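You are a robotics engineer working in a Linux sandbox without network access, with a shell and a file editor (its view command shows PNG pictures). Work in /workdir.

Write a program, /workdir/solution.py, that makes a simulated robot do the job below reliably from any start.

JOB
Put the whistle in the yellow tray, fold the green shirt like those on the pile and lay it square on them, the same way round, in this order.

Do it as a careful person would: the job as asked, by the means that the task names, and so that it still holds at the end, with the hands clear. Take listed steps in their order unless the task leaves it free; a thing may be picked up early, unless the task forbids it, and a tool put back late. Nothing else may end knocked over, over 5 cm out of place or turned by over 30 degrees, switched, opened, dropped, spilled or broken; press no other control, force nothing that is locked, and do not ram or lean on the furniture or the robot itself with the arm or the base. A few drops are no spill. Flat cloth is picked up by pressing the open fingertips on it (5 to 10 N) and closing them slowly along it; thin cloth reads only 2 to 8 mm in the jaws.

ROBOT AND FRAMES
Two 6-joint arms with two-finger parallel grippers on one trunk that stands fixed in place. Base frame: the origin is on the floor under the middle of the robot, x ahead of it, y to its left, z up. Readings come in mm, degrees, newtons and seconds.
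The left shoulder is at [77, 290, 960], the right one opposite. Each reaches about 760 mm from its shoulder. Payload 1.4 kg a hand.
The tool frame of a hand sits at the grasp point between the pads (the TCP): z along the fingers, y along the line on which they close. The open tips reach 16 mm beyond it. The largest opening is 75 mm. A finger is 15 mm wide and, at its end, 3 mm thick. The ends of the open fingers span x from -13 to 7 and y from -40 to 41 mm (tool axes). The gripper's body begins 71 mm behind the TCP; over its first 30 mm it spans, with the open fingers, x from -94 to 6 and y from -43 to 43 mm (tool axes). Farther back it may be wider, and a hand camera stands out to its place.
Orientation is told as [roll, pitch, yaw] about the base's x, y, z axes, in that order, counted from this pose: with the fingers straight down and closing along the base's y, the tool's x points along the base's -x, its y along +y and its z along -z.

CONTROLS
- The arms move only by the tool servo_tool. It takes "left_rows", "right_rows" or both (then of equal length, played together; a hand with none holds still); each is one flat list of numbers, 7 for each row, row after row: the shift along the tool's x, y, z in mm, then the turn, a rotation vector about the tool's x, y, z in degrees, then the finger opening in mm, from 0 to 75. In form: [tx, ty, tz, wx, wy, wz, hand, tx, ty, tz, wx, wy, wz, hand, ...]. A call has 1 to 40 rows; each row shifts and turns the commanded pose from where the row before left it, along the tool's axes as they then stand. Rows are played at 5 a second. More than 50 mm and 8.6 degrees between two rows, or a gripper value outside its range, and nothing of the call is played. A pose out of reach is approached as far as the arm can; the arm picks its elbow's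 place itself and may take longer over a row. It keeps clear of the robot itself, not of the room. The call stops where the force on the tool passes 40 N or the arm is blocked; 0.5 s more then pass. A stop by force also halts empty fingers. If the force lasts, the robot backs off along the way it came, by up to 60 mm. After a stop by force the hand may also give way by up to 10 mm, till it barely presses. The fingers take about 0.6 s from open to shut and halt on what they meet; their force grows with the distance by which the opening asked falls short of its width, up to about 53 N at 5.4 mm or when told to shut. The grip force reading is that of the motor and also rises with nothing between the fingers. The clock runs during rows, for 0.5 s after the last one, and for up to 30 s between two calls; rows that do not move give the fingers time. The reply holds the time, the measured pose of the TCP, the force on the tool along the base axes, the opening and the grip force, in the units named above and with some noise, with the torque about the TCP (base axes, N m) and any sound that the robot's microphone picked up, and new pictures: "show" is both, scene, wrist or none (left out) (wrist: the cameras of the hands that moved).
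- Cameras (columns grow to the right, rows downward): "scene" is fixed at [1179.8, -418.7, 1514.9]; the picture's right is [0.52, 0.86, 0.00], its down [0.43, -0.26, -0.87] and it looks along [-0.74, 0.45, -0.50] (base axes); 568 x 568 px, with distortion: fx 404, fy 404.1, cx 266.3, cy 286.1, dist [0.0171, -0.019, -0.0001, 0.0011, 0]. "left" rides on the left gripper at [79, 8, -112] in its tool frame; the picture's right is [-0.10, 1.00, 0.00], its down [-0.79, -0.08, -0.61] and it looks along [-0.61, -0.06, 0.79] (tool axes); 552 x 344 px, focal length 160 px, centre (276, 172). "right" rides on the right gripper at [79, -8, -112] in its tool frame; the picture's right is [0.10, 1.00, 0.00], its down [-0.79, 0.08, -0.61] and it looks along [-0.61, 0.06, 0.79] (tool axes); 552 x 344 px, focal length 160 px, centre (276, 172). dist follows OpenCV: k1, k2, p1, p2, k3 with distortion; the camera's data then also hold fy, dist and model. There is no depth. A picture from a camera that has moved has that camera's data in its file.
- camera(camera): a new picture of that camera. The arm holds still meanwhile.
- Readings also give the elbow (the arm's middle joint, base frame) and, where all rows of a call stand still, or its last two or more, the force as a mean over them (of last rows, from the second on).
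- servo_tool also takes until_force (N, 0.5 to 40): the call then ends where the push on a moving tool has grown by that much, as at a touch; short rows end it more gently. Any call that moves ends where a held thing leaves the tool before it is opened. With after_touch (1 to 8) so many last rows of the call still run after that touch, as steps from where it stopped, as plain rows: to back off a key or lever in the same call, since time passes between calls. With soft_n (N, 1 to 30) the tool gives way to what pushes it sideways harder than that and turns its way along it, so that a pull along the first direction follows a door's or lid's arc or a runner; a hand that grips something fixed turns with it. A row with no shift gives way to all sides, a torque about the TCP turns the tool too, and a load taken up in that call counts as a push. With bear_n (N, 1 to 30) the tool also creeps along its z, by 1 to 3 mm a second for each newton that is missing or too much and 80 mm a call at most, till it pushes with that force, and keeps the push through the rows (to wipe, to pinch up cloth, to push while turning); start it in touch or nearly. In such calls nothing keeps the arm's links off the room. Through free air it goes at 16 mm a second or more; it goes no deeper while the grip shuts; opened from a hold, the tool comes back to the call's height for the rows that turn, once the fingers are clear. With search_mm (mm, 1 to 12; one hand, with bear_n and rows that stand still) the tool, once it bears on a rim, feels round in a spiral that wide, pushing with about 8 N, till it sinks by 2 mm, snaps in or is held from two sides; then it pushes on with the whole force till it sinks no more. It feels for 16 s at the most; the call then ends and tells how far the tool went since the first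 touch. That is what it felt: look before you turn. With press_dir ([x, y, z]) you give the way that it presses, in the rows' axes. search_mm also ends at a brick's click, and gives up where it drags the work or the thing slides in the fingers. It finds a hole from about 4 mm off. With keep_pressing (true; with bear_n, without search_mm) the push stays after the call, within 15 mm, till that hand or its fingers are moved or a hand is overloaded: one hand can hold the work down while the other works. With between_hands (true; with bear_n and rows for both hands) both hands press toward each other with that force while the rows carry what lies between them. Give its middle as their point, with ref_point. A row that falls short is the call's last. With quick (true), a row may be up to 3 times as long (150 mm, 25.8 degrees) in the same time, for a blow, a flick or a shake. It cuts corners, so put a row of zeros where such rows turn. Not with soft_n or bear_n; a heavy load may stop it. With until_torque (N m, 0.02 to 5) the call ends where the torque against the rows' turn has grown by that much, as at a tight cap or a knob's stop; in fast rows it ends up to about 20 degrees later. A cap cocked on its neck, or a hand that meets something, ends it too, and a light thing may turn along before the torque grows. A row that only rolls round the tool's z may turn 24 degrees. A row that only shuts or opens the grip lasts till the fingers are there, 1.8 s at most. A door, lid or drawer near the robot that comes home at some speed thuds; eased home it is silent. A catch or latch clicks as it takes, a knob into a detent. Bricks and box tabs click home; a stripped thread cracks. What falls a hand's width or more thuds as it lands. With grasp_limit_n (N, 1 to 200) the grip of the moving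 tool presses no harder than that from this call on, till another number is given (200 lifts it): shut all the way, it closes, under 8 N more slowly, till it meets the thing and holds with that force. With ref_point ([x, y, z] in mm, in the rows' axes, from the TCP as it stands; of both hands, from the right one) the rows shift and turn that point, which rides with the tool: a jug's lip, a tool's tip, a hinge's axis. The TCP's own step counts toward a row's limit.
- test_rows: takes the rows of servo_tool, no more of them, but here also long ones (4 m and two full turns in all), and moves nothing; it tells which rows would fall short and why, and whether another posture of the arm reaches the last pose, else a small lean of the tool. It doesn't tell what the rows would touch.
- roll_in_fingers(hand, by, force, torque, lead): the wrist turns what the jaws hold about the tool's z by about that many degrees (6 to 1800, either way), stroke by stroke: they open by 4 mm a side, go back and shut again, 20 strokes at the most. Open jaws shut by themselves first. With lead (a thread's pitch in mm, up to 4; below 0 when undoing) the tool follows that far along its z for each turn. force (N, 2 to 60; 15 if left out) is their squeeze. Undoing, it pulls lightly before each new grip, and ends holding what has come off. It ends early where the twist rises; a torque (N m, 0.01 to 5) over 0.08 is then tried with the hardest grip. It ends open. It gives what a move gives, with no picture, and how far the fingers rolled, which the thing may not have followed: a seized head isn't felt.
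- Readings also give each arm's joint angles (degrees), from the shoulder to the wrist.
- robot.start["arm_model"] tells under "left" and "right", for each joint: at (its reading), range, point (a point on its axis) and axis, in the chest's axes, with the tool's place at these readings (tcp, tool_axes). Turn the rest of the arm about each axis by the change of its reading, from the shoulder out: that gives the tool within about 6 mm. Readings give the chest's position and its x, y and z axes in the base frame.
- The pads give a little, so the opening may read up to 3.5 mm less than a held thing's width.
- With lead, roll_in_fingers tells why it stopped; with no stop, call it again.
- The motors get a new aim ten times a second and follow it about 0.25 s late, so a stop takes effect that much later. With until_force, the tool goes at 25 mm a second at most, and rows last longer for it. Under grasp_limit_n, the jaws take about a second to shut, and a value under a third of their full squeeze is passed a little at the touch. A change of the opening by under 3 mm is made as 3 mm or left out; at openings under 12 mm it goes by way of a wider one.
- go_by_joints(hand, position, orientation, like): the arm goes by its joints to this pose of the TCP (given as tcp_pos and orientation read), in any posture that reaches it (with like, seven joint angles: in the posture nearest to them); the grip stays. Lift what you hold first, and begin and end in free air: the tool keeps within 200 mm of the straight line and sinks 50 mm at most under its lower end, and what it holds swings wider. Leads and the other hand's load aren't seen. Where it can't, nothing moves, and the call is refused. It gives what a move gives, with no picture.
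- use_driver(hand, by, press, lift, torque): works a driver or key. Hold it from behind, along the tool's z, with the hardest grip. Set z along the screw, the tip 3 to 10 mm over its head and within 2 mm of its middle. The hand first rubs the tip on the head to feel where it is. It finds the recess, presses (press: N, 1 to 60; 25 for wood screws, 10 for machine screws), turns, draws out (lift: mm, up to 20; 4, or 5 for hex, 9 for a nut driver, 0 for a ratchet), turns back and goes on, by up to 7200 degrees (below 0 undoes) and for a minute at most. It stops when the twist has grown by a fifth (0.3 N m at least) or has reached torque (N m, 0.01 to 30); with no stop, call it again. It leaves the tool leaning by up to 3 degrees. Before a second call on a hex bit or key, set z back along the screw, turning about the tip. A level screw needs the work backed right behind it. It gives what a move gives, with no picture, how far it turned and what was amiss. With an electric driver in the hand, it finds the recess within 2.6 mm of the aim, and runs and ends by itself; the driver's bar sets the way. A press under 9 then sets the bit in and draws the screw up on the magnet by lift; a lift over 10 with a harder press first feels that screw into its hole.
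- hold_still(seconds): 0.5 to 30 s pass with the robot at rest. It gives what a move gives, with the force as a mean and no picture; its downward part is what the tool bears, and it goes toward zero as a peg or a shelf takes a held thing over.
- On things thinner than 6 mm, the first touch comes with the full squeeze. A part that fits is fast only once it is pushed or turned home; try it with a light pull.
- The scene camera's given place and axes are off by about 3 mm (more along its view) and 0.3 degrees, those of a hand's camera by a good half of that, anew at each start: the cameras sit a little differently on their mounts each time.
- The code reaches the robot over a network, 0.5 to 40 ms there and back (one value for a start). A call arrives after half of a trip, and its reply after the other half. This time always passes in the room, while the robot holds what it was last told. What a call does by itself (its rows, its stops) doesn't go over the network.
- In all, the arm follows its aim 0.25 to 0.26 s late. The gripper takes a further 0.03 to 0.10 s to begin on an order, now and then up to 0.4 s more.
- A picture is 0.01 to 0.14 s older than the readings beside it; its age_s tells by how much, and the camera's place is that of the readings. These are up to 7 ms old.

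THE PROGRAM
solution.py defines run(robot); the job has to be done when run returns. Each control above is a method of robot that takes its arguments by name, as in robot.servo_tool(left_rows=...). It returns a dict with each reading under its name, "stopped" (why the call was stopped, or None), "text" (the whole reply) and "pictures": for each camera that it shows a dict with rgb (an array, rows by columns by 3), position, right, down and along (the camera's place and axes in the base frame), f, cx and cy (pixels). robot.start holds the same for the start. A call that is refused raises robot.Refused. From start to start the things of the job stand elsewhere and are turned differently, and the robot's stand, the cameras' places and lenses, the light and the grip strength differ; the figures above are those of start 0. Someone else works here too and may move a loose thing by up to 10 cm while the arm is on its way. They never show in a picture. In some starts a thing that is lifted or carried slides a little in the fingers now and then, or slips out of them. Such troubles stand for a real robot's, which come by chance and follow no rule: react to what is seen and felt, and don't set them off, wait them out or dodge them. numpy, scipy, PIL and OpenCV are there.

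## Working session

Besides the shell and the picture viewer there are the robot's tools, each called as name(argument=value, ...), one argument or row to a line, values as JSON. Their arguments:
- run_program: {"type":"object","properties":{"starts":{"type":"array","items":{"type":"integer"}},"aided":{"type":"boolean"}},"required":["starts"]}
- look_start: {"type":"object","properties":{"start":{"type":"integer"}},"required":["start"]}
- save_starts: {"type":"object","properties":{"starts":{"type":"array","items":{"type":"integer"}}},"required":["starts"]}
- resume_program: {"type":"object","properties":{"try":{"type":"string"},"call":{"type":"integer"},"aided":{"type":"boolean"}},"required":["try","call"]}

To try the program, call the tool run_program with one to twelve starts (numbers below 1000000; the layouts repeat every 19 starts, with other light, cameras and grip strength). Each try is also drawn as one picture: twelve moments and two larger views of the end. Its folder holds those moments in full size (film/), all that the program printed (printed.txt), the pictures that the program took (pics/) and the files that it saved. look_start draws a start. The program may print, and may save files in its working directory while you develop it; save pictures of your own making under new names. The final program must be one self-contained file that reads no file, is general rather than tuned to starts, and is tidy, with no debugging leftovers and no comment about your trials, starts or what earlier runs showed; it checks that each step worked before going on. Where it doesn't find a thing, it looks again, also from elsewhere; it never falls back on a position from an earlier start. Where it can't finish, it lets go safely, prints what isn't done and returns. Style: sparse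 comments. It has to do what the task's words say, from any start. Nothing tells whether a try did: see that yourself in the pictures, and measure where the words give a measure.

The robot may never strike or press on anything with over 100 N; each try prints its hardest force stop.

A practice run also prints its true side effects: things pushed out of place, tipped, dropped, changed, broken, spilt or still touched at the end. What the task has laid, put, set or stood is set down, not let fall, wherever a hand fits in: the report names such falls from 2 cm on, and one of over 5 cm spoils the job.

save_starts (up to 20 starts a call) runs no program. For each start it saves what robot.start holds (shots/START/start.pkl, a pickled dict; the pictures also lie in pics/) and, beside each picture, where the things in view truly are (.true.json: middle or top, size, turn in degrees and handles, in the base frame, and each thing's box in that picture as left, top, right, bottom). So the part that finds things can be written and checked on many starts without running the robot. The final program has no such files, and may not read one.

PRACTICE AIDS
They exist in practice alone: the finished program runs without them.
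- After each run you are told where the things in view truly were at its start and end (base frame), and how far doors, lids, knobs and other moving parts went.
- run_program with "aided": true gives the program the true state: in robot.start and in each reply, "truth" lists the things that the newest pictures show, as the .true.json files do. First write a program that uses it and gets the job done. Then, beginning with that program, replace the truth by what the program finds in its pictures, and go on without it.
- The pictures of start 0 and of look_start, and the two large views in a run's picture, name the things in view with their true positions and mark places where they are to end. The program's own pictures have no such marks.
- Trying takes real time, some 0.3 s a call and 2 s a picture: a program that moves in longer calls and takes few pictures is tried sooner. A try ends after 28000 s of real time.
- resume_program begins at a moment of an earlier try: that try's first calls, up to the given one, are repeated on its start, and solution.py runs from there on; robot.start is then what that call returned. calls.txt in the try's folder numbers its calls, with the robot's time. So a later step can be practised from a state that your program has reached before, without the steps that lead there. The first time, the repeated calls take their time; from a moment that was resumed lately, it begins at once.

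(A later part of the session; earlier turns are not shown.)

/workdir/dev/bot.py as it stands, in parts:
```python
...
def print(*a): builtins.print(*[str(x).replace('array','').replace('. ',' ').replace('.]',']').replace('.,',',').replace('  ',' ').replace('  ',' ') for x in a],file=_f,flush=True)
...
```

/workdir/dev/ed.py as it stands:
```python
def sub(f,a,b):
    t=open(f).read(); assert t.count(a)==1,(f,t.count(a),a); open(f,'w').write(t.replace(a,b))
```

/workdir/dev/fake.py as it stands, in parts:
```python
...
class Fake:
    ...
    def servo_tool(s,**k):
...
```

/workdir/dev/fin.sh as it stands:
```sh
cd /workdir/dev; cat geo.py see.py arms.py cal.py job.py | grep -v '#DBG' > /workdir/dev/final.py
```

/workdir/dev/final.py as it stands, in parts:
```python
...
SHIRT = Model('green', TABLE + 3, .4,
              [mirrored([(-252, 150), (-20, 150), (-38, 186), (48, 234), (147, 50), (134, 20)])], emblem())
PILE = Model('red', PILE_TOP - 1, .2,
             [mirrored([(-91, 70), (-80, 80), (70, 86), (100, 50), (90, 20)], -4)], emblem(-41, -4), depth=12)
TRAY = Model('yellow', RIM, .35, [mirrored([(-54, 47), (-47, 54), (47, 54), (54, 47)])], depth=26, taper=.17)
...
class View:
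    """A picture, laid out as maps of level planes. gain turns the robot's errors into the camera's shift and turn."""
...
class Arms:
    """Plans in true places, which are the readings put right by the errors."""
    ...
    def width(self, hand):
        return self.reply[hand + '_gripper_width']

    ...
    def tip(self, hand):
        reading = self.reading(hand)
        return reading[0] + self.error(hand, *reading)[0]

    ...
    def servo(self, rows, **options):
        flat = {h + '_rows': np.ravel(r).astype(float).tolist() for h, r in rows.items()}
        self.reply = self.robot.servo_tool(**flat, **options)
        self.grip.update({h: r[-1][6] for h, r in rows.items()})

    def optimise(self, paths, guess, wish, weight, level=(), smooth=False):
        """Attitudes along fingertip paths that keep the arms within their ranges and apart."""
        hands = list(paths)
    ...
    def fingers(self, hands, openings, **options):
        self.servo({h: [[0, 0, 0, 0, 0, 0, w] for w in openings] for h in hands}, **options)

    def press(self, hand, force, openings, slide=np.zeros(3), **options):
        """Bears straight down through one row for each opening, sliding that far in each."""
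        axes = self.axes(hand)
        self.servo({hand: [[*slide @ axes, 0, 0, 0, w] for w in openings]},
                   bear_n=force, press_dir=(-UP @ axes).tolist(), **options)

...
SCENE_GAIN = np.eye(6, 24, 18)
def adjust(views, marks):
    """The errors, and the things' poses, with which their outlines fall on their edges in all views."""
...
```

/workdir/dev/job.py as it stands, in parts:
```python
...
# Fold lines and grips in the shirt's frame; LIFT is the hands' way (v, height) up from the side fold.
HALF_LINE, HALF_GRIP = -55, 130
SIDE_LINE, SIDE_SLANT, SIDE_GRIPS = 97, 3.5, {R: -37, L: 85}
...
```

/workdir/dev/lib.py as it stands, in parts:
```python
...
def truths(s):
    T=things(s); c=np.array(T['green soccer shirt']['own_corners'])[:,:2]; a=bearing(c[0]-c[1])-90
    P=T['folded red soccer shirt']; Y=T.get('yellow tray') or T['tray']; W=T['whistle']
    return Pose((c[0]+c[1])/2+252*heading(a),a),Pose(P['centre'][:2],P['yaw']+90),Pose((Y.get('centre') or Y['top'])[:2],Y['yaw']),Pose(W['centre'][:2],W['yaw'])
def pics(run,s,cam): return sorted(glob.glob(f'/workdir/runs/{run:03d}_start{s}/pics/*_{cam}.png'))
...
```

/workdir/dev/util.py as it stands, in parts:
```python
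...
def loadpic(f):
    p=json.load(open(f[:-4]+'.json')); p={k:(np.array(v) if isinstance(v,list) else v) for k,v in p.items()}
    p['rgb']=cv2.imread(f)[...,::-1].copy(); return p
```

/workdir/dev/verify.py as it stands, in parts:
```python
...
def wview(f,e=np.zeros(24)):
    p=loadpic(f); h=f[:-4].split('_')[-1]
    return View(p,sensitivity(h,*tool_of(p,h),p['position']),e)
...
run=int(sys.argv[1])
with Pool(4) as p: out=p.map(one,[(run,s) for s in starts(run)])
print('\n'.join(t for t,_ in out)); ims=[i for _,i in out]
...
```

run_program(
  starts=[212,213,214,215,216,217,218,219,220,221,222,223],
)

```text
start 212: the program ran to its end; ended at 247 s after 100 calls; force stops 0; side effects: none; picture: runs/022_start212/film.png
truly, at the start (base frame, mm): whistle middle [494.0, -65.0, 749.0], turned 34.0 degrees; tray top [623.0, -126.0, 744.0], turned -118.0 degrees; green soccer shirt middle [423.0, 250.0, 742.0], its own corners (two of the hem, then the upper outer ends) [[187.0, 345.0, 742.0], [262.0, 53.0, 742.0], [578.0, 52.0, 743.0], [463.0, 498.0, 743.0]], the middle of its top edge [597.0, 295.0, 742.0], 100% lying open; folded red soccer shirt middle [292.0, -154.0, 770.0], turned -91.0 degrees; folded blue soccer shirt middle [298.0, -161.0, 750.0], turned -93.0 degrees
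truly, at the end (base frame, mm): whistle middle [622.0, -135.0, 753.0], turned 25.0 degrees; tray top [623.0, -126.0, 744.0], turned -118.0 degrees; green soccer shirt middle [282.0, -158.0, 793.0], its own corners (two of the hem, then the upper outer ends) [[366.0, -135.0, 782.0], [361.0, -188.0, 782.0], [330.0, -153.0, 782.0], [295.0, -171.0, 797.0]], the middle of its top edge [379.0, -153.0, 782.0], 29% lying open; folded red soccer shirt middle [292.0, -154.0, 770.0], turned -91.0 degrees; folded blue soccer shirt middle [298.0, -161.0, 750.0], turned -93.0 degrees; bar drawing middle [310.0, 780.0, 876.0], its own corners [[188.0, 907.0, 876.0], [217.0, 630.0, 877.0], [432.0, 653.0, 876.0], [403.0, 930.0, 876.0]], 100% lying open; bar unit top drawer middle [332.0, 780.0, 793.0], slid to 0.0 (shut 0.0, open 420.0)
truly, parts that move: bar unit top drawer slides from 0 (shut) to 420 (open) mm: 0 at the start, 0 to 0 on the way, 0 at the end; bar unit second drawer slides from 0 (shut) to 420 (open) mm: 0 at the start, 0 to 0 on the way, 0 at the end

start 213: the program ran to its end; ended at 285 s after 114 calls; force stops 0; side effects: none; picture: runs/022_start213/film.png
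truly, at the start (base frame, mm): whistle middle [529.0, -203.0, 749.0], turned 38.0 degrees; tray top [568.0, -321.0, 744.0], turned -84.0 degrees; green soccer shirt middle [422.0, 163.0, 742.0], its own corners (two of the hem, then the upper outer ends) [[199.0, 285.0, 742.0], [239.0, -14.0, 742.0], [552.0, -52.0, 743.0], [491.0, 404.0, 743.0]], the middle of its top edge [600.0, 186.0, 742.0], 100% lying open; folded red soccer shirt middle [354.0, -232.0, 770.0], turned -86.0 degrees; folded blue soccer shirt middle [361.0, -237.0, 750.0], turned -88.0 degrees; yellow tray middle [568.0, -321.0, 753.0], turned -84.0 degrees
truly, at the end (base frame, mm): whistle middle [570.0, -324.0, 753.0], turned 6.0 degrees; tray top [568.0, -321.0, 744.0], turned -84.0 degrees; green soccer shirt middle [336.0, -235.0, 791.0], its own corners (two of the hem, then the upper outer ends) [[425.0, -193.0, 782.0], [401.0, -236.0, 782.0], [372.0, -211.0, 781.0], [344.0, -259.0, 791.0]], the middle of its top edge [436.0, -229.0, 782.0], 30% lying open; bar drawing middle [360.0, 680.0, 876.0], its own corners [[238.0, 807.0, 876.0], [267.0, 530.0, 877.0], [482.0, 553.0, 876.0], [453.0, 830.0, 876.0]], 100% lying open; folded red soccer shirt middle [354.0, -232.0, 770.0], turned -85.0 degrees; folded blue soccer shirt middle [361.0, -237.0, 750.0], turned -88.0 degrees; bar unit top drawer middle [382.0, 680.0, 793.0], slid to 0.0 (shut 0.0, open 420.0); yellow tray middle [568.0, -321.0, 753.0], turned -84.0 degrees; bar unit second drawer middle [379.0, 680.0, 653.0], slid to 0.0 (shut 0.0, open 420.0); work gloves middle [626.0, 678.0, 889.0], turned -82.0 degrees
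truly, parts that move: bar unit top drawer slides from 0 (shut) to 420 (open) mm: 0 at the start, 0 to 0 on the way, 0 at the end; bar unit second drawer slides from 0 (shut) to 420 (open) mm: 0 at the start, 0 to 0 on the way, 0 at the end

start 214: the program ran to its end; ended at 250 s after 100 calls; force stops 0; side effects: none; picture: runs/022_start214/film.png
truly, at the start (base frame, mm): whistle middle [586.0, -102.0, 749.0], turned -101.0 degrees; tray top [552.0, -244.0, 744.0], turned -86.0 degrees; green soccer shirt middle [401.0, 193.0, 742.0], its own corners (two of the hem, then the upper outer ends) [[198.0, 347.0, 742.0], [193.0, 46.0, 742.0], [498.0, -39.0, 743.0], [506.0, 421.0, 743.0]], the middle of its top edge [581.0, 190.0, 742.0], 100% lying open; folded red soccer shirt middle [299.0, -187.0, 770.0], turned -96.0 degrees; folded blue soccer shirt middle [304.0, -194.0, 750.0], turned -98.0 degrees; yellow tray middle [552.0, -244.0, 753.0], turned -86.0 degrees
truly, at the end (base frame, mm): whistle middle [547.0, -235.0, 753.0], turned -102.0 degrees; tray top [552.0, -244.0, 744.0], turned -86.0 degrees; green soccer shirt middle [294.0, -190.0, 794.0], its own corners (two of the hem, then the upper outer ends) [[393.0, -168.0, 782.0], [381.0, -217.0, 782.0], [343.0, -185.0, 783.0], [278.0, -193.0, 799.0]], the middle of its top edge [384.0, -198.0, 793.0], 27% lying open; bar drawing middle [310.0, 730.0, 876.0], its own corners [[188.0, 857.0, 876.0], [217.0, 580.0, 877.0], [432.0, 603.0, 876.0], [403.0, 880.0, 876.0]], 100% lying open; folded red soccer shirt middle [300.0, -187.0, 770.0], turned -96.0 degrees; folded blue soccer shirt middle [304.0, -194.0, 750.0], turned -98.0 degrees; bar unit top drawer middle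 [332.0, 730.0, 793.0], slid to 0.0 (shut 0.0, open 420.0); yellow tray middle [552.0, -244.0, 753.0], turned -86.0 degrees; bar unit second drawer middle [329.0, 730.0, 653.0], slid to 0.0 (shut 0.0, open 420.0); work gloves middle [576.0, 728.0, 889.0], turned -82.0 degrees
truly, parts that move: bar unit top drawer slides from 0 (shut) to 420 (open) mm: 0 at the start, 0 to 0 on the way, 0 at the end; bar unit second drawer slides from 0 (shut) to 420 (open) mm: 0 at the start, 0 to 0 on the way, 0 at the end

start 215: the program ran to its end; ended at 279 s after 110 calls; force stops 0; side effects: none; picture: runs/022_start215/film.png
truly, at the start (base frame, mm): whistle middle [392.0, -68.0, 749.0], turned -157.0 degrees; tray top [584.0, -145.0, 744.0], turned -117.0 degrees; green soccer shirt middle [396.0, 194.0, 742.0], its own corners (two of the hem, then the upper outer ends) [[182.0, 332.0, 742.0], [200.0, 32.0, 742.0], [510.0, -29.0, 743.0], [483.0, 430.0, 743.0]], the middle of its top edge [576.0, 205.0, 742.0], 100% lying open; folded red soccer shirt middle [284.0, -210.0, 770.0], turned -86.0 degrees; folded blue soccer shirt middle [292.0, -216.0, 750.0], turned -89.0 degrees
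truly, at the end (base frame, mm): whistle middle [588.0, -143.0, 753.0], turned -170.0 degrees; tray top [584.0, -145.0, 744.0], turned -117.0 degrees; green soccer shirt middle [283.0, -219.0, 793.0], its own corners (two of the hem, then the upper outer ends) [[370.0, -181.0, 782.0], [371.0, -257.0, 782.0], [345.0, -223.0, 782.0], [282.0, -254.0, 799.0]], the middle of its top edge [375.0, -196.0, 792.0], 28% lying open; folded red soccer shirt middle [284.0, -211.0, 770.0], turned -86.0 degrees; folded blue soccer shirt middle [292.0, -216.0, 750.0], turned -89.0 degrees; bar drawing middle [310.0, 730.0, 876.0], its own corners [[188.0, 857.0, 876.0], [217.0, 580.0, 877.0], [432.0, 603.0, 876.0], [403.0, 880.0, 876.0]], 100% lying open; bar unit top drawer middle [332.0, 730.0, 793.0], slid to 0.0 (shut 0.0, open 420.0); bar unit second drawer middle [329.0, 730.0, 653.0], slid to 0.0 (shut 0.0, open 420.0); work gloves middle [576.0, 728.0, 889.0], turned -82.0 degrees
truly, parts that move: bar unit top drawer slides from 0 (shut) to 420 (open) mm: 0 at the start, 0 to 0 on the way, 0 at the end; bar unit second drawer slides from 0 (shut) to 420 (open) mm: 0 at the start, 0 to 0 on the way, 0 at the end

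start 216: the program ran to its end; ended at 259 s after 99 calls; force stops 0; side effects: none; picture: runs/022_start216/film.png
truly, at the start (base frame, mm): whistle middle [488.0, -174.0, 749.0], turned -104.0 degrees; tray top [604.0, -303.0, 744.0], turned -79.0 degrees; green soccer shirt middle [434.0, 131.0, 742.0], its own corners (two of the hem, then the upper outer ends) [[221.0, 271.0, 742.0], [237.0, -30.0, 742.0], [547.0, -93.0, 743.0], [523.0, 366.0, 743.0]], the middle of its top edge [614.0, 141.0, 742.0], 100% lying open; folded red soccer shirt middle [311.0, -252.0, 770.0], turned -86.0 degrees; folded blue soccer shirt middle [318.0, -257.0, 750.0], turned -88.0 degrees
truly, at the end (base frame, mm): whistle middle [604.0, -298.0, 753.0], turned -157.0 degrees; tray top [604.0, -303.0, 744.0], turned -79.0 degrees; green soccer shirt middle [293.0, -251.0, 793.0], its own corners (two of the hem, then the upper outer ends) [[379.0, -221.0, 782.0], [367.0, -258.0, 782.0], [323.0, -214.0, 781.0], [301.0, -284.0, 793.0]], the middle of its top edge [391.0, -251.0, 783.0], 28% lying open; folded red soccer shirt middle [311.0, -252.0, 770.0], turned -86.0 degrees; bar drawing middle [310.0, 680.0, 876.0], its own corners [[188.0, 807.0, 876.0], [217.0, 530.0, 877.0], [432.0, 553.0, 876.0], [403.0, 830.0, 876.0]], 100% lying open; folded blue soccer shirt middle [318.0, -257.0, 750.0], turned -88.0 degrees; bar unit top drawer middle [332.0, 680.0, 793.0], slid to 0.0 (shut 0.0, open 420.0); bar unit second drawer middle [329.0, 680.0, 653.0], slid to 0.0 (shut 0.0, open 420.0); work gloves middle [576.0, 678.0, 889.0], turned -82.0 degrees; yellow tray middle [604.0, -303.0, 753.0], turned -79.0 degrees
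truly, parts that move: bar unit top drawer slides from 0 (shut) to 420 (open) mm: 0 at the start, 0 to 0 on the way, 0 at the end; bar unit second drawer slides from 0 (shut) to 420 (open) mm: 0 at the start, 0 to 0 on the way, 0 at the end; orbital sander switch slides from 0 (shut) to 13 (open) mm: 0 at the start, 0 to 0 on the way, 0 at the end

start 217: the program ran to its end; ended at 159 s after 60 calls; force stops 0; side effects: none; picture: runs/022_start217/film.png
truly, at the start (base frame, mm): whistle middle [560.0, -67.0, 749.0], turned -17.0 degrees; tray top [558.0, -276.0, 744.0], turned -90.0 degrees; green soccer shirt middle [420.0, 185.0, 742.0], its own corners (two of the hem, then the upper outer ends) [[176.0, 255.0, 742.0], [281.0, -28.0, 742.0], [595.0, 4.0, 743.0], [435.0, 436.0, 743.0]], the middle of its top edge [589.0, 247.0, 742.0], 100% lying open; folded red soccer shirt middle [272.0, -139.0, 770.0], turned -96.0 degrees; folded blue soccer shirt middle [277.0, -146.0, 750.0], turned -98.0 degrees; yellow tray middle [558.0, -276.0, 753.0], turned -90.0 degrees
truly, at the end (base frame, mm): whistle middle [556.0, -277.0, 753.0], turned -8.0 degrees; tray top [558.0, -276.0, 744.0], turned -90.0 degrees; green soccer shirt middle [367.0, 163.0, 746.0], its own corners (two of the hem, then the upper outer ends) [[375.0, 333.0, 742.0], [515.0, 77.0, 744.0], [462.0, 13.0, 741.0], [265.0, 303.0, 741.0]], the middle of its top edge [450.0, 221.0, 746.0], 54% lying open; bar drawing middle [310.0, 730.0, 876.0], its own corners [[188.0, 857.0, 876.0], [217.0, 580.0, 877.0], [432.0, 603.0, 876.0], [403.0, 880.0, 876.0]], 100% lying open; bar unit top drawer middle [332.0, 730.0, 793.0], slid to 0.0 (shut 0.0, open 420.0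); folded red soccer shirt middle [272.0, -139.0, 770.0], turned -96.0 degrees; folded blue soccer shirt middle [277.0, -146.0, 750.0], turned -98.0 degrees; yellow tray middle [558.0, -276.0, 753.0], turned -90.0 degrees; bar unit second drawer middle [329.0, 730.0, 653.0], slid to 0.0 (shut 0.0, open 420.0); work gloves middle [576.0, 728.0, 889.0], turned -82.0 degrees
truly, parts that move: bar unit top drawer slides from 0 (shut) to 420 (open) mm: 0 at the start, 0 to 0 on the way, 0 at the end; bar unit second drawer slides from 0 (shut) to 420 (open) mm: 0 at the start, 0 to 0 on the way, 0 at the end; orbital sander switch slides from 0 (shut) to 13 (open) mm: 0 at the start, 0 to 0 on the way, 0 at the end
Not done: fold the green shirt and lay it square on the pile (the controller broke the call off; the robot may have moved)

start 218: the program ran to its end; ended at 270 s after 106 calls; force stops 0; side effects: none; picture: runs/022_start218/film.png
truly, at the start (base frame, mm): whistle middle [534.0, 32.0, 749.0], turned 8.0 degrees; tray top [529.0, -114.0, 744.0], turned -104.0 degrees; green soccer shirt middle [384.0, 276.0, 742.0], its own corners (two of the hem, then the upper outer ends) [[167.0, 409.0, 742.0], [192.0, 109.0, 742.0], [504.0, 56.0, 743.0], [465.0, 514.0, 743.0]], the middle of its top edge [563.0, 292.0, 742.0], 100% lying open; folded red soccer shirt middle [291.0, -79.0, 770.0], turned -73.0 degrees; folded blue soccer shirt middle [299.0, -79.0, 750.0], turned -75.0 degrees; yellow tray middle [529.0, -114.0, 753.0], turned -104.0 degrees
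truly, at the end (base frame, mm): whistle middle [530.0, -115.0, 753.0], turned 7.0 degrees; tray top [529.0, -114.0, 744.0], turned -104.0 degrees; green soccer shirt middle [287.0, -87.0, 793.0], its own corners (two of the hem, then the upper outer ends) [[371.0, 0.0, 779.0], [335.0, -59.0, 782.0], [302.0, -64.0, 782.0], [320.0, -104.0, 799.0]], the middle of its top edge [384.0, -67.0, 788.0], 28% lying open; folded red soccer shirt middle [291.0, -79.0, 770.0], turned -73.0 degrees; folded blue soccer shirt middle [299.0, -79.0, 750.0], turned -75.0 degrees; bar drawing middle [310.0, 830.0, 876.0], its own corners [[188.0, 957.0, 876.0], [217.0, 680.0, 877.0], [432.0, 703.0, 876.0], [403.0, 980.0, 876.0]], 100% lying open; bar unit top drawer middle [332.0, 830.0, 793.0], slid to 0.0 (shut 0.0, open 420.0); yellow tray middle [529.0, -114.0, 753.0], turned -104.0 degrees
truly, parts that move: bar unit top drawer slides from 0 (shut) to 420 (open) mm: 0 at the start, 0 to 0 on the way, 0 at the end; bar unit second drawer slides from 0 (shut) to 420 (open) mm: 0 at the start, 0 to 0 on the way, 0 at the end

start 219: the program ran to its end; ended at 282 s after 110 calls; force stops 0; side effects: none; picture: runs/022_start219/film.png
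truly, at the start (base frame, mm): whistle middle [628.0, 13.0, 749.0], turned -18.0 degrees; tray top [516.0, -105.0, 744.0], turned -86.0 degrees; green soccer shirt middle [439.0, 294.0, 742.0], its own corners (two of the hem, then the upper outer ends) [[208.0, 401.0, 742.0], [267.0, 106.0, 742.0], [583.0, 88.0, 743.0], [493.0, 539.0, 743.0]], the middle of its top edge [615.0, 329.0, 742.0], 100% lying open; folded red soccer shirt middle [284.0, -88.0, 770.0], turned -77.0 degrees; folded blue soccer shirt middle [291.0, -90.0, 750.0], turned -80.0 degrees; yellow tray middle [516.0, -105.0, 753.0], turned -86.0 degrees
truly, at the end (base frame, mm): whistle middle [519.0, -107.0, 753.0], turned -63.0 degrees; tray top [516.0, -105.0, 744.0], turned -86.0 degrees; green soccer shirt middle [274.0, -95.0, 794.0], its own corners (two of the hem, then the upper outer ends) [[356.0, -48.0, 782.0], [320.0, -70.0, 783.0], [309.0, -76.0, 782.0], [298.0, -115.0, 803.0]], the middle of its top edge [370.0, -82.0, 783.0], 27% lying open; folded red soccer shirt middle [284.0, -88.0, 770.0], turned -77.0 degrees; folded blue soccer shirt middle [291.0, -90.0, 750.0], turned -80.0 degrees; bar drawing middle [310.0, 830.0, 876.0], its own corners [[188.0, 957.0, 876.0], [217.0, 680.0, 877.0], [432.0, 703.0, 876.0], [403.0, 980.0, 876.0]], 100% lying open; bar unit top drawer middle [332.0, 830.0, 793.0], slid to 0.0 (shut 0.0, open 420.0); yellow tray middle [516.0, -105.0, 753.0], turned -86.0 degrees
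truly, parts that move: bar unit top drawer slides from 0 (shut) to 420 (open) mm: 0 at the start, 0 to 0 on the way, 0 at the end

start 220: the program ran to its end; ended at 243 s after 100 calls; force stops 0; side effects: none; picture: runs/022_start220/film.png
truly, at the start (base frame, mm): whistle middle [589.0, 6.0, 749.0], turned -17.0 degrees; tray top [538.0, -165.0, 744.0], turned -78.0 degrees; green soccer shirt middle [399.0, 286.0, 742.0], its own corners (two of the hem, then the upper outer ends) [[186.0, 426.0, 742.0], [202.0, 125.0, 742.0], [512.0, 62.0, 743.0], [488.0, 521.0, 743.0]], the middle of its top edge [579.0, 296.0, 742.0], 100% lying open; folded red soccer shirt middle [297.0, -85.0, 770.0], turned -94.0 degrees; folded blue soccer shirt middle [302.0, -92.0, 750.0], turned -96.0 degrees; yellow tray middle [538.0, -165.0, 753.0], turned -78.0 degrees
truly, at the end (base frame, mm): whistle middle [537.0, -166.0, 753.0], turned 12.0 degrees; tray top [538.0, -165.0, 744.0], turned -78.0 degrees; green soccer shirt middle [284.0, -88.0, 793.0], its own corners (two of the hem, then the upper outer ends) [[389.0, -56.0, 782.0], [339.0, -68.0, 782.0], [316.0, -55.0, 782.0], [306.0, -119.0, 799.0]], the middle of its top edge [378.0, -108.0, 785.0], 27% lying open; folded red soccer shirt middle [297.0, -85.0, 770.0], turned -94.0 degrees; folded blue soccer shirt middle [302.0, -92.0, 750.0], turned -96.0 degrees; bar drawing middle [310.0, 830.0, 876.0], its own corners [[188.0, 957.0, 876.0], [217.0, 680.0, 877.0], [432.0, 703.0, 876.0], [403.0, 980.0, 876.0]], 100% lying open; yellow tray middle [538.0, -165.0, 753.0], turned -78.0 degrees; bar unit top drawer middle [332.0, 830.0, 793.0], slid to 0.0 (shut 0.0, open 420.0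)
truly, parts that move: bar unit top drawer slides from 0 (shut) to 420 (open) mm: 0 at the start, 0 to 0 on the way, 0 at the end

start 221: the program ran to its end; ended at 251 s after 100 calls; force stops 0; side effects: none; picture: runs/022_start221/film.png
truly, at the start (base frame, mm): whistle middle [492.0, -128.0, 749.0], turned -102.0 degrees; tray top [663.0, -154.0, 744.0], turned -75.0 degrees; green soccer shirt middle [445.0, 230.0, 742.0], its own corners (two of the hem, then the upper outer ends) [[231.0, 368.0, 742.0], [249.0, 68.0, 742.0], [559.0, 7.0, 743.0], [532.0, 466.0, 743.0]], the middle of its top edge [625.0, 241.0, 742.0], 100% lying open; folded red soccer shirt middle [319.0, -176.0, 770.0], turned -93.0 degrees; folded blue soccer shirt middle [324.0, -182.0, 750.0], turned -96.0 degrees; yellow tray middle [663.0, -154.0, 753.0], turned -75.0 degrees
truly, at the end (base frame, mm): whistle middle [664.0, -148.0, 753.0], turned -157.0 degrees; tray top [663.0, -154.0, 744.0], turned -75.0 degrees; green soccer shirt middle [307.0, -182.0, 793.0], its own corners (two of the hem, then the upper outer ends) [[403.0, -125.0, 784.0], [369.0, -203.0, 782.0], [346.0, -178.0, 782.0], [318.0, -192.0, 791.0]], the middle of its top edge [403.0, -195.0, 792.0], 29% lying open; folded red soccer shirt middle [319.0, -176.0, 770.0], turned -93.0 degrees; folded blue soccer shirt middle [324.0, -182.0, 750.0], turned -96.0 degrees; bar drawing middle [360.0, 780.0, 876.0], its own corners [[238.0, 907.0, 876.0], [267.0, 630.0, 877.0], [482.0, 653.0, 876.0], [453.0, 930.0, 876.0]], 100% lying open; bar unit top drawer middle [382.0, 780.0, 793.0], slid to 0.0 (shut 0.0, open 420.0)
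truly, parts that move: bar unit top drawer slides from 0 (shut) to 420 (open) mm: 0 at the start, 0 to 0 on the way, 0 at the end; bar unit second drawer slides from 0 (shut) to 420 (open) mm: 0 at the start, 0 to 0 on the way, 0 at the end

start 222: the program ran to its end; ended at 248 s after 100 calls; force stops 0; side effects: none; picture: runs/022_start222/film.png
truly, at the start (base frame, mm): whistle middle [524.0, -142.0, 749.0], turned 125.0 degrees; tray top [640.0, -194.0, 744.0], turned -90.0 degrees; green soccer shirt middle [472.0, 251.0, 742.0], its own corners (two of the hem, then the upper outer ends) [[247.0, 369.0, 742.0], [291.0, 72.0, 742.0], [606.0, 38.0, 743.0], [538.0, 493.0, 743.0]], the middle of its top edge [650.0, 277.0, 742.0], 100% lying open; folded red soccer shirt middle [335.0, -110.0, 770.0], turned -92.0 degrees; folded blue soccer shirt middle [340.0, -117.0, 750.0], turned -94.0 degrees
truly, at the end (base frame, mm): whistle middle [643.0, -189.0, 753.0], turned 139.0 degrees; tray top [640.0, -194.0, 744.0], turned -90.0 degrees; green soccer shirt middle [315.0, -116.0, 791.0], its own corners (two of the hem, then the upper outer ends) [[409.0, -80.0, 782.0], [382.0, -129.0, 782.0], [343.0, -85.0, 782.0], [336.0, -142.0, 790.0]], the middle of its top edge [415.0, -124.0, 783.0], 30% lying open; bar drawing middle [360.0, 780.0, 876.0], its own corners [[238.0, 907.0, 876.0], [267.0, 630.0, 877.0], [482.0, 653.0, 876.0], [453.0, 930.0, 876.0]], 100% lying open; folded red soccer shirt middle [335.0, -110.0, 770.0], turned -92.0 degrees; folded blue soccer shirt middle [340.0, -117.0, 750.0], turned -94.0 degrees; bar unit top drawer middle [382.0, 780.0, 793.0], slid to 0.0 (shut 0.0, open 420.0)
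truly, parts that move: bar unit top drawer slides from 0 (shut) to 420 (open) mm: 0 at the start, 0 to 0 on the way, 0 at the end; bar unit second drawer slides from 0 (shut) to 420 (open) mm: 0 at the start, 0 to 0 on the way, 0 at the end

start 223: the program ran to its end; ended at 263 s after 104 calls; force stops 0; side effects: none; picture: runs/022_start223/film.png
truly, at the start (base frame, mm): whistle middle [552.0, -174.0, 749.0], turned -25.0 degrees; tray top [540.0, -295.0, 744.0], turned -78.0 degrees; green soccer shirt middle [434.0, 140.0, 742.0], its own corners (two of the hem, then the upper outer ends) [[220.0, 278.0, 742.0], [238.0, -22.0, 742.0], [548.0, -83.0, 743.0], [521.0, 376.0, 743.0]], the middle of its top edge [614.0, 151.0, 742.0], 100% lying open; folded red soccer shirt middle [315.0, -189.0, 770.0], turned -89.0 degrees; folded blue soccer shirt middle [322.0, -196.0, 750.0], turned -92.0 degrees; yellow tray middle [540.0, -295.0, 753.0], turned -78.0 degrees
truly, at the end (base frame, mm): whistle middle [541.0, -291.0, 753.0], turned -27.0 degrees; tray top [540.0, -295.0, 744.0], turned -78.0 degrees; green soccer shirt middle [304.0, -190.0, 791.0], its own corners (two of the hem, then the upper outer ends) [[400.0, -149.0, 782.0], [382.0, -204.0, 782.0], [350.0, -163.0, 782.0], [307.0, -214.0, 789.0]], the middle of its top edge [400.0, -190.0, 786.0], 30% lying open; bar drawing middle [360.0, 680.0, 876.0], its own corners [[238.0, 807.0, 876.0], [267.0, 530.0, 877.0], [482.0, 553.0, 876.0], [453.0, 830.0, 876.0]], 100% lying open; bar unit top drawer middle [382.0, 680.0, 793.0], slid to 0.0 (shut 0.0, open 420.0); folded red soccer shirt middle [315.0, -189.0, 770.0], turned -89.0 degrees; folded blue soccer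 shirt middle [322.0, -196.0, 750.0], turned -92.0 degrees; yellow tray middle [540.0, -295.0, 753.0], turned -78.0 degrees; bar unit second drawer middle [379.0, 680.0, 653.0], slid to 0.0 (shut 0.0, open 420.0); work gloves middle [626.0, 678.0, 889.0], turned -82.0 degrees
truly, parts that move: bar unit top drawer slides from 0 (shut) to 420 (open) mm: 0 at the start, 0 to 0 on the way, 0 at the end; bar unit second drawer slides from 0 (shut) to 420 (open) mm: 0 at the start, 0 to 0 on the way, 0 at the end
```

```bash
cd /workdir/dev; tail -24 ../runs/022_start217/calls.txt; cat ../runs/022_start217/printed.txt; ls ../runs/022_start217 ../runs/022_start217/pics | tr '\n' ' '; sed -i 's/out=p.map(one,\[(run,s) for s in starts(run)\])/out=p.map(one,[(run,s) for s in starts(run) if str(s) not in sys.argv[2:]])/' verify.py; OMP_NUM_THREADS=1 timeout 550 python verify.py 22 217 2>&1 | tail -20
```

```text
36 76.7 s servo_tool
37 77.7 s servo_tool
38 79.8 s servo_tool
39 87.7 s servo_tool
40 88.4 s servo_tool
41 93.5 s servo_tool
42 98.9 s servo_tool
43 100.9 s servo_tool
44 102.2 s servo_tool
45 103.6 s servo_tool
46 107.1 s servo_tool
47 107.1 s camera
48 113.7 s servo_tool
49 116.2 s servo_tool
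50 118.3 s servo_tool
51 120.8 s servo_tool
52 121.8 s servo_tool
53 122.8 s servo_tool
54 127.5 s servo_tool
55 127.5 s camera
56 133.2 s servo_tool
57 134.2 s servo_tool
58 136.3 s servo_tool
59 158.8 s servo_tool
Not done: fold the green shirt and lay it square on the pile (the controller broke the call off; the robot may have moved)
../runs/022_start217: calls.txt film film.png pics printed.txt solution.py  ../runs/022_start217/pics: 000_left.json 000_left.png 000_right.json 000_right.png 000_scene.json 000_scene.png 002_scene.json 002_scene.png 005_right.json 005_right.png 007_right.json 007_right.png 010_left.json 010_left.png 012_left.json 012_left.png 015_scene.json 015_scene.png 018_scene.json 018_scene.png 020_right.json 020_right.png 027_scene.json 027_scene.png 035_right.json 035_right.png 038_scene.json 038_scene.png 039_scene.json 039_scene.png 061_left.json 061_left.png 072_left.json 072_left.png 212 map-truth [-2. -1.] size [206. 191.] edges(near,right,far,left) [ -0. -16.   6.  -5.] fill 0.85 turn -1 stick(near,far,right,left) [ 2. 12.  8.  4.] 
213 map-truth [-1. -0.] size [205. 189.] edges(near,right,far,left) [-12. -11.  -6.  -2.] fill 0.90 turn -4 stick(near,far,right,left) [ 3. 11.  1.  2.] 
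214 map-truth [1. 1.] size [195. 180.] edges(near,right,far,left) [ 4. -7. -0. -7.] fill 0.86 turn -3 stick(near,far,right,left) [ 3. 11.  6.  2.] 
215 map-truth [ 3. -2.] size [204. 179.] edges(near,right,far,left) [ 8. -7. 14. -8.] fill 0.86 turn -0 stick(near,far,right,left) [ 1. 16.  4.  4.] 
216 map-truth [0. 1.] size [206. 177.] edges(near,right,far,left) [-8.  3. -2.  0.] fill 0.87 turn -4 stick(near,far,right,left) [ 2. 16.  2.  1.] 
218 map-truth [4. 1.] size [218. 172.] edges(near,right,far,left) [-10.  -1.   8.  -9.] fill 0.83 turn -4 stick(near,far,right,left) [17. 10.  2.  7.] 
219 map-truth [-1.  4.] size [211. 170.] edges(near,right,far,left) [-14.   7.  -2.  -3.] fill 0.83 turn -1 stick(near,far,right,left) [13. 11.  1.  9.] 
220 map-truth [-2.  4.] size [211. 175.] edges(near,right,far,left) [-12.  -4.  -0.  -9.] fill 0.83 turn -3 stick(near,far,right,left) [13.  8.  8.  1.] 
221 map-truth [-1.  4.] size [216. 187.] edges(near,right,far,left) [-14. -11.   4.  -4.] fill 0.82 turn -3 stick(near,far,right,left) [12. 10. 13.  1.] 
222 map-truth [-3.  2.] size [205. 189.] edges(near,right,far,left) [-12. -11.  -6.  -2.] fill 0.87 turn -4 stick(near,far,right,left) [ 4. 12.  2.  4.] 
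223 map-truth [3. 4.] size [200. 189.] edges(near,right,far,left) [ -4. -11.  -2.  -2.] fill 0.88 turn -2 stick(near,far,right,left) [ 5. 12.  2.  1.] 
```

View /workdir/dev/t.png

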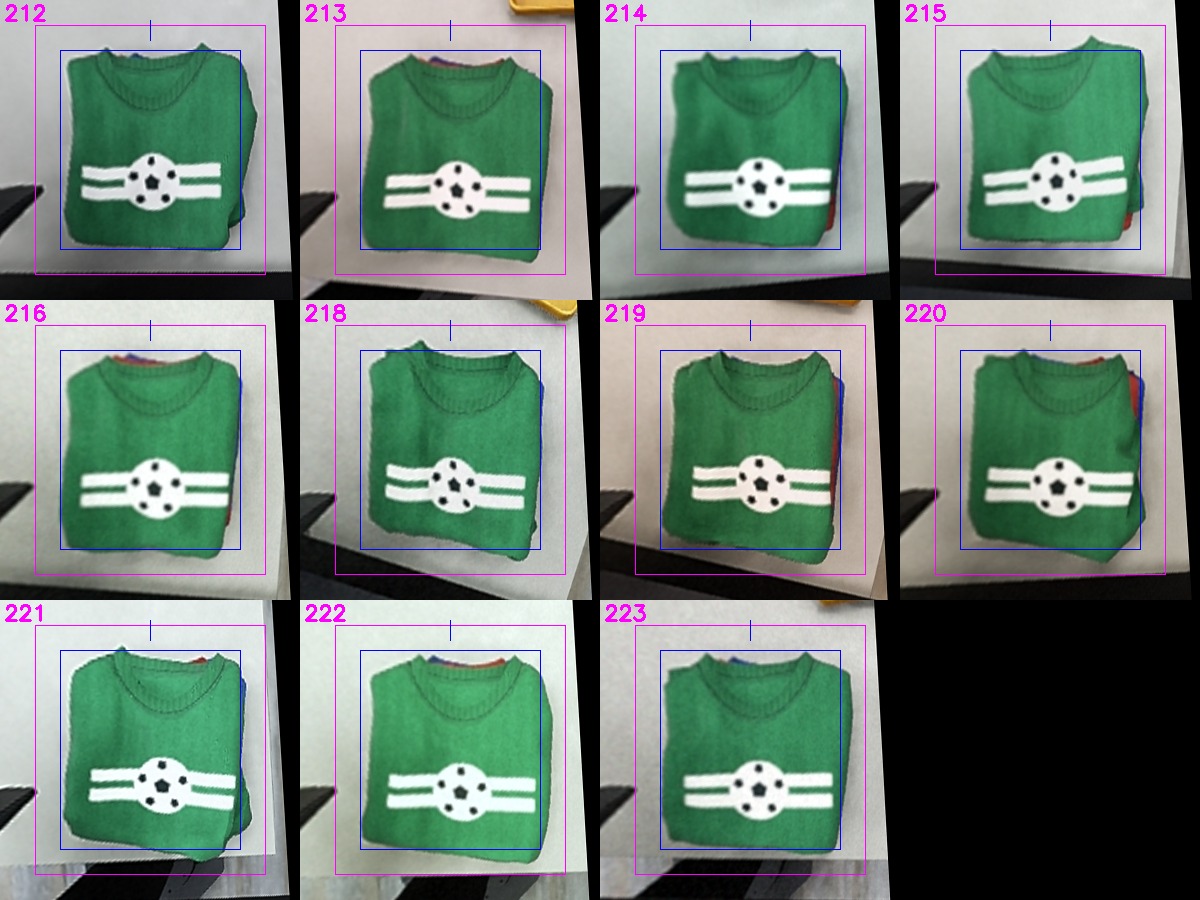

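View /workdir/runs/022_start217/film.png

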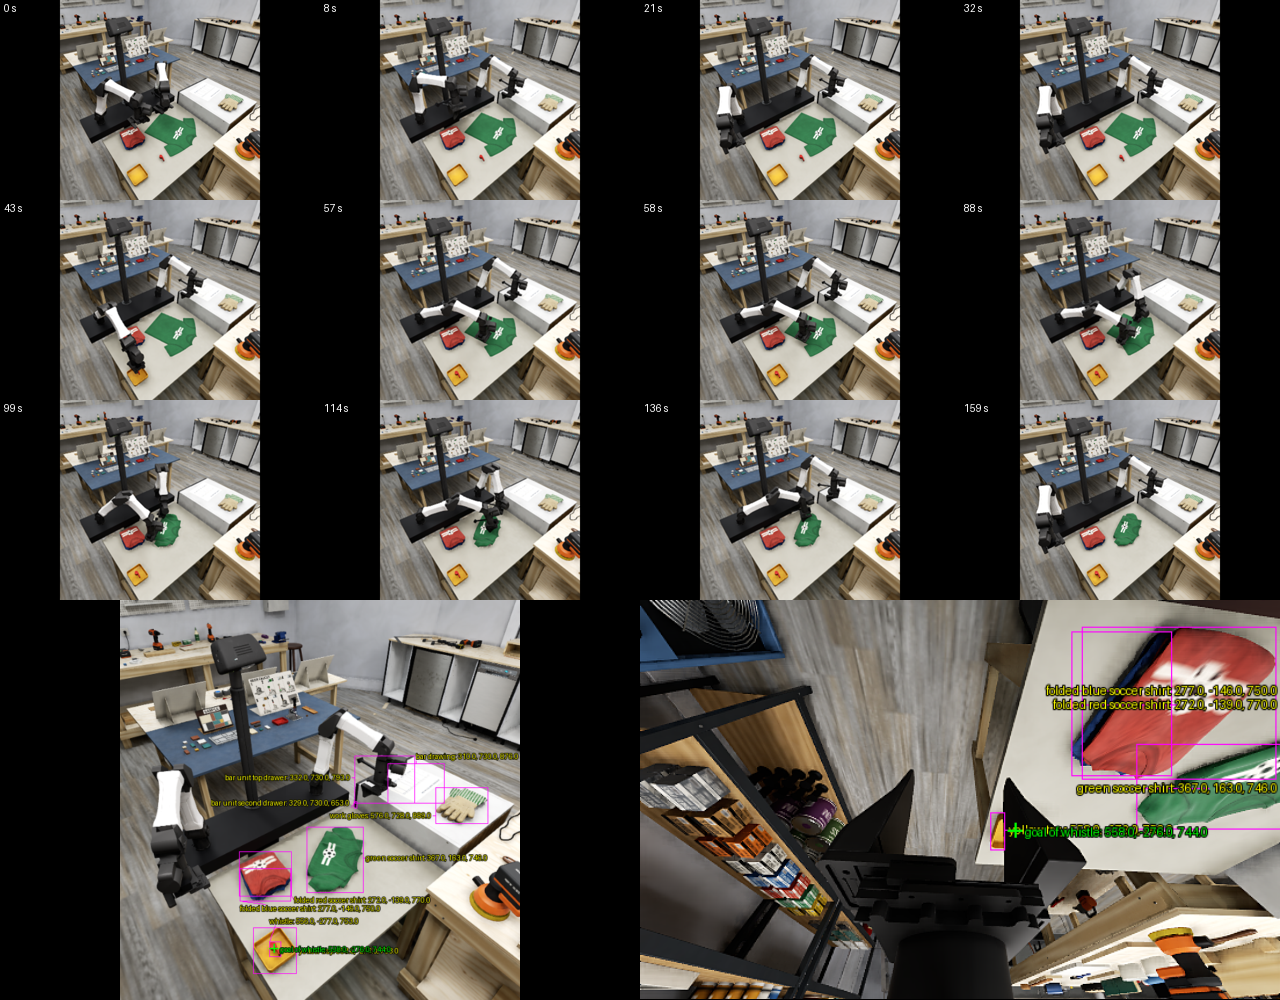

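```bash
cd /workdir/dev; OMP_NUM_THREADS=1 python steps.py 22 218 219 220 221 213 | cut -c1-230
```

```text
218 (362 214 37d f0.67) (array([-59., -60., -60., -59., -58., -56., -53.]), array([114., 123., 131., 124., 132., 122., 122.])) [-87. -90. -93. -98. -96. -96.] [-77. -77. -80. -89. -89. -86.] [-86. -80. -80. -87. -88. -88.]
219 (366 196 33d f0.63) (array([-56., -59., -63., -65., -65., -64., -60.]), array([110., 120., 131., 123., 128., 116., 111.])) [ 24. -46. -68. -71. -73. -73.] [ -98. -101.  -97.  -98.  -98. -101.] [ -96.  -98. -100. -106. -108. -1
220 (362 196 35d f0.62) (array([-57., -61., -62., -62., -61., -59., -58.]), array([111., 123., 130., 123., 131., 122., 122.])) [ -98.  -98.  -99. -101. -102. -103.] [-91. -90. -89. -89. -86. -83.]
221 (352 118 33d f0.62) (array([-56., -61., -63., -64., -62., -59., -55.]), array([111., 123., 133., 123., 132., 120., 117.])) [ 21. -70. -72. -74. -73. -74.] [-81. -82. -82. -82. -81. -81.]
213 (356 88 29d f0.64) (array([-57., -62., -64., -64., -63., -63., -61.]), array([121., 121., 129., 121., 125., 117., 112.])) [-77. -78. -82. -88. -89. -90.] [-85. -89. -92. -98. -99. -98.] [-73. -76. -80. -92. -93. -94.] [ -81.  
```

View /workdir/dev/t.png

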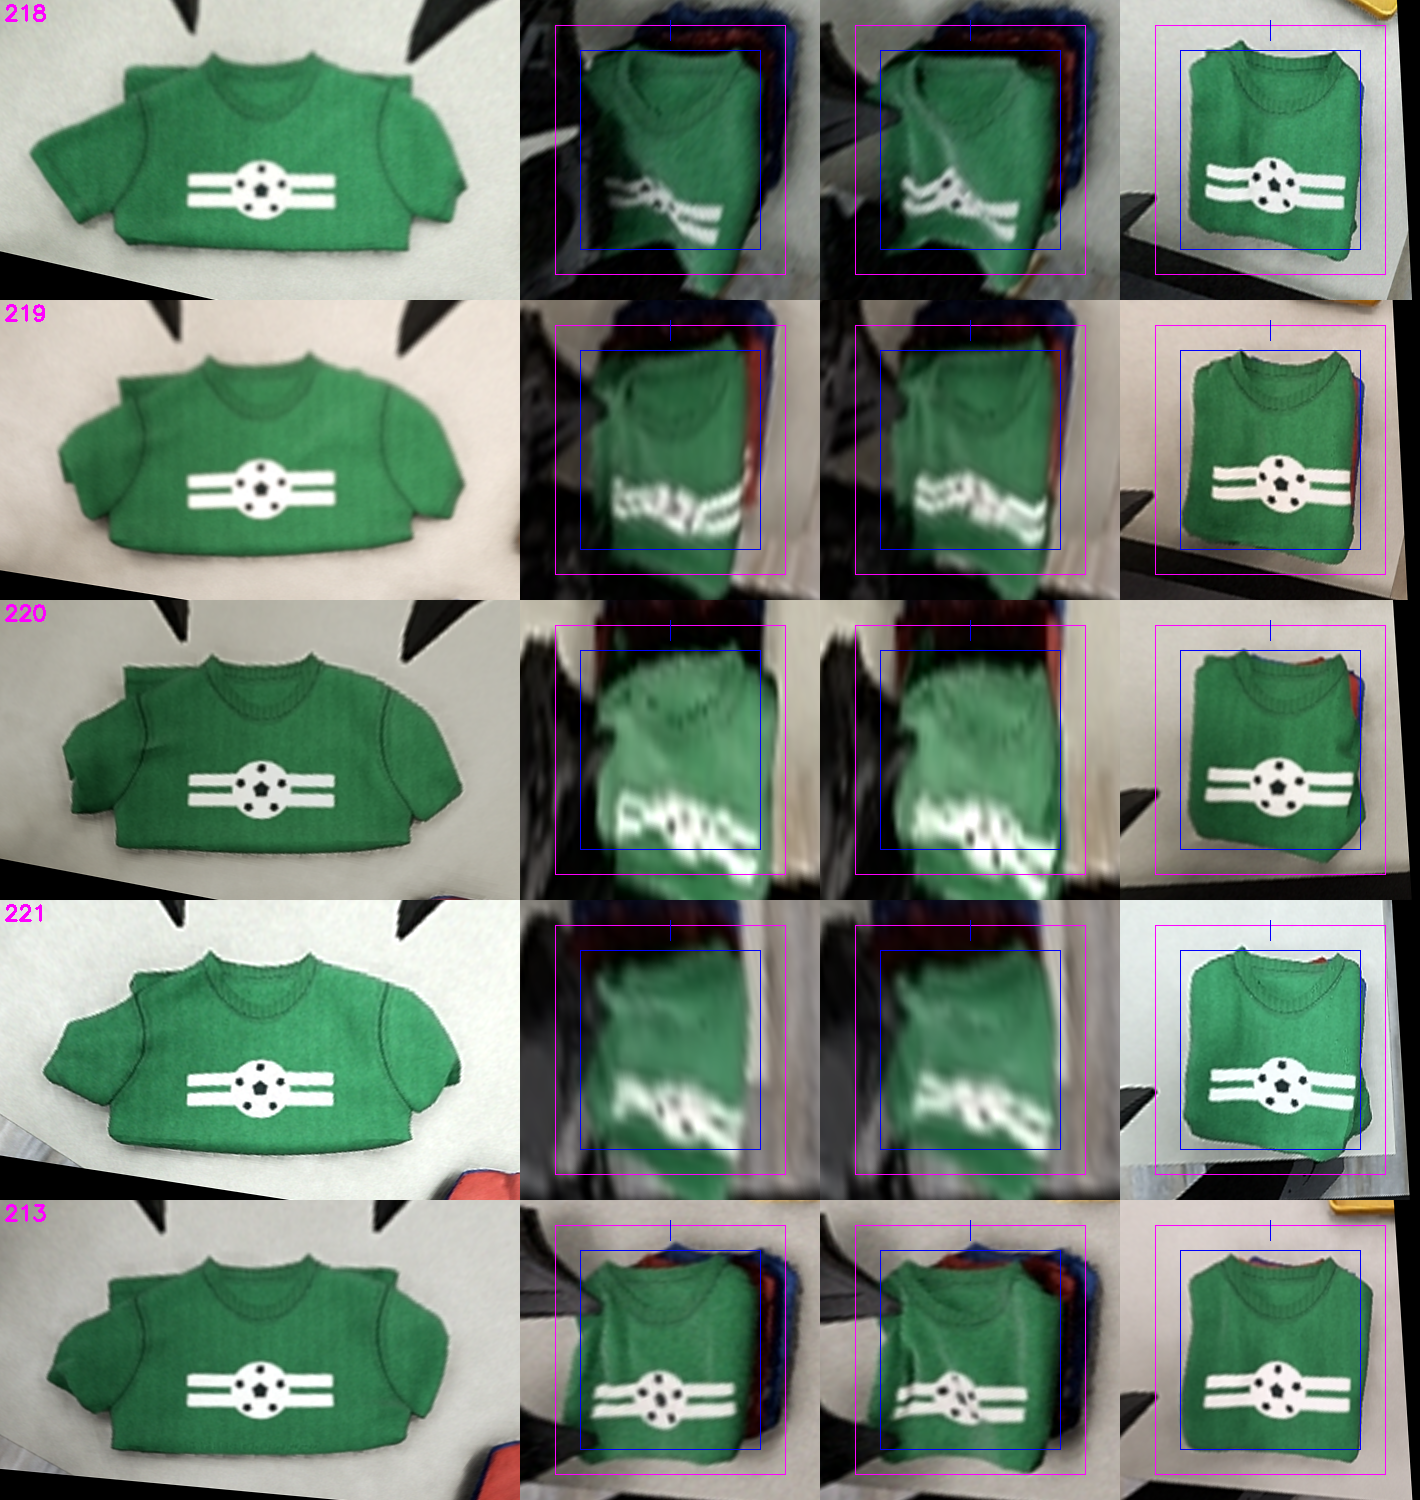

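```bash
cd /workdir/dev; sed -i 's/^HALF_LINE, HALF_GRIP = -55, 130/HALF_LINE, HALF_GRIP = -52, 130/' job.py; python - <<'E'
from ed import sub
sub('arms.py','''        self.reply = self.robot.servo_tool(**flat, **options)
''','''        try:
            self.reply = self.robot.servo_tool(**flat, **options)
        except self.robot.Refused as refusal:
            self.reply = {**self.robot.hold_still(seconds=.5), 'stopped': str(refusal)}
''')
E
sh fin.sh; cat > x13.py <<'E'
exec(open('verify.py').read().split("def one")[0])
run,s=22,217; d=f'/workdir/runs/{run:03d}_start{s}'
W=sorted(f for f in glob.glob(d+'/pics/*.png') if 'scene' not in f and '/000_' not in f); S,P,Y,_=truths(s)
e,poses,ag=adjust([wview(f) for f in W[:4]]+[View(loadpic(pics(run,s,'scene')[2]),SCENE_GAIN)],{SHIRT:S,PILE:P,TRAY:Y})
open('/workdir/solution.py','w').write(open('final.py').read()+f'''

def run(robot):
    arms = Arms(robot); arms.errors = np.array({e.round(3).tolist()})
    print(robot.start['text'][:900])
    for _ in range(3):
        arms.press(R, 10, [*range(int(arms.width(R)) - 3, 11, -4), 0, 0, 0])
        print(arms.reply['time'], arms.reply['stopped'], arms.width(R), arms.tip(R), arms.reply['right_wrist_force'])
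        if not arms.reply['stopped']: break
    arms.fingers([R], [0]); print(arms.reply['time'], arms.width(R), arms.tip(R))
    r = robot.hold_still(seconds=.5); print(sorted(r))
''')
E
python x13.py
```

```text
(no output)
```

resume_program(
  try="runs/022_start217",
  call=58,
)

```text
start 217: the program ran to its end; ended at 158 s after 3 calls; force stops 0; side effects: kt shirt is still touched; picture: runs/023_start217/film.png
truly, at the start (base frame, mm): whistle middle [560.0, -67.0, 749.0], turned -17.0 degrees; tray top [558.0, -276.0, 744.0], turned -90.0 degrees; green soccer shirt middle [420.0, 185.0, 742.0], its own corners (two of the hem, then the upper outer ends) [[176.0, 255.0, 742.0], [281.0, -28.0, 742.0], [595.0, 4.0, 743.0], [435.0, 436.0, 743.0]], the middle of its top edge [589.0, 247.0, 742.0], 100% lying open; folded red soccer shirt middle [272.0, -139.0, 770.0], turned -96.0 degrees; folded blue soccer shirt middle [277.0, -146.0, 750.0], turned -98.0 degrees; yellow tray middle [558.0, -276.0, 753.0], turned -90.0 degrees
truly, at the end (base frame, mm): whistle middle [556.0, -277.0, 753.0], turned -8.0 degrees; tray top [558.0, -276.0, 744.0], turned -90.0 degrees; green soccer shirt middle [362.0, 165.0, 747.0], its own corners (two of the hem, then the upper outer ends) [[370.0, 337.0, 742.0], [508.0, 79.0, 745.0], [457.0, 13.0, 741.0], [261.0, 296.0, 741.0]], the middle of its top edge [444.0, 225.0, 746.0], 52% lying open; bar drawing middle [310.0, 730.0, 876.0], its own corners [[188.0, 857.0, 876.0], [217.0, 580.0, 877.0], [432.0, 603.0, 876.0], [403.0, 880.0, 876.0]], 100% lying open; bar unit top drawer middle [332.0, 730.0, 793.0], slid to 0.0 (shut 0.0, open 420.0); folded red soccer shirt middle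 [272.0, -139.0, 770.0], turned -96.0 degrees; folded blue soccer shirt middle [277.0, -146.0, 750.0], turned -98.0 degrees; work gloves middle [576.0, 728.0, 889.0], turned -82.0 degrees; bar unit second drawer middle [329.0, 730.0, 653.0], slid to 0.0 (shut 0.0, open 420.0)
truly, parts that move: bar unit top drawer slides from 0 (shut) to 420 (open) mm: 0 at the start, 0 to 0 on the way, 0 at the end; bar unit second drawer slides from 0 (shut) to 420 (open) mm: 0 at the start, 0 to 0 on the way, 0 at the end; orbital sander switch slides from 0 (shut) to 13 (open) mm: 0 at the start, 0 to 0 on the way, 0 at the end
time: 136.3
left_tcp_pos: [329.5, 434.6, 933.6]
left_orientation: [0.2, -6.4, 27.2]
left_wrist_force: [2.2, -0.1, 0.6]
left_mean force: [2.15, 0.82, 0.32]
left_ft_torque: [0.0, 0.0, -0.01]
left_gripper_width: 75.0
left_finger_force: 0.0
left_joint angles: [-26.5, 10.8, 0.0, 102.6, 60.2, 90.3, 0.7]
left_elbow: [122.1, 331.0, 1219.1]
right_tcp_pos: [257.9, 201.1, 764.5]
right_orientation: [0.4, -15.9, 56.1]
right_wrist_force: [-2.6, -5.0, 11.9]
right_mean force: [-0.29, -0.06, 10.6]
right_ft_torque: [-0.18, -0.14, -0.06]
right_gripper_width: 55.0
right_finger_force: 0.1
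right_joint angles: [68.4, 69.4, 0.0, 44.7, 50.2, 92.9, 11.8]
right_elbow: [158.2, -51.9, 1053.2]
right joints allow a turn about the tool's z of: [10.0, -50.0]
chest position: [-0.1, -0.1, 960.0]
chest axes: [[1.0, 0.0, 0.0001], [0.0, 1.0, 0.0001], [-0.0001, -0.0001, 1.0]]
155.8 None 5.0 [269.7752283  201.60075714 749.42303561] [-1.8, -5.1, 12.7]
156.5 5.0 [269.7752283  201.60075714 749.42303561]
['chest axes', 'chest position', 'left_elbow', 'left_finger_force', 'left_ft_torque', 'left_gripper_width', 'left_joint angles', 'left_mean force', 'left_orientation', 'left_tcp_pos', 'left_wrist_force', 'pictures', 'right_elbow', 'right_finger_force', 'right_ft_torque', 'right_gripper_width', 'right_joint angles', 'right_mean force', 'right_orientation', 'right_tcp_pos', 'right_wrist_force', 'stopped', 'text', 'time']
```

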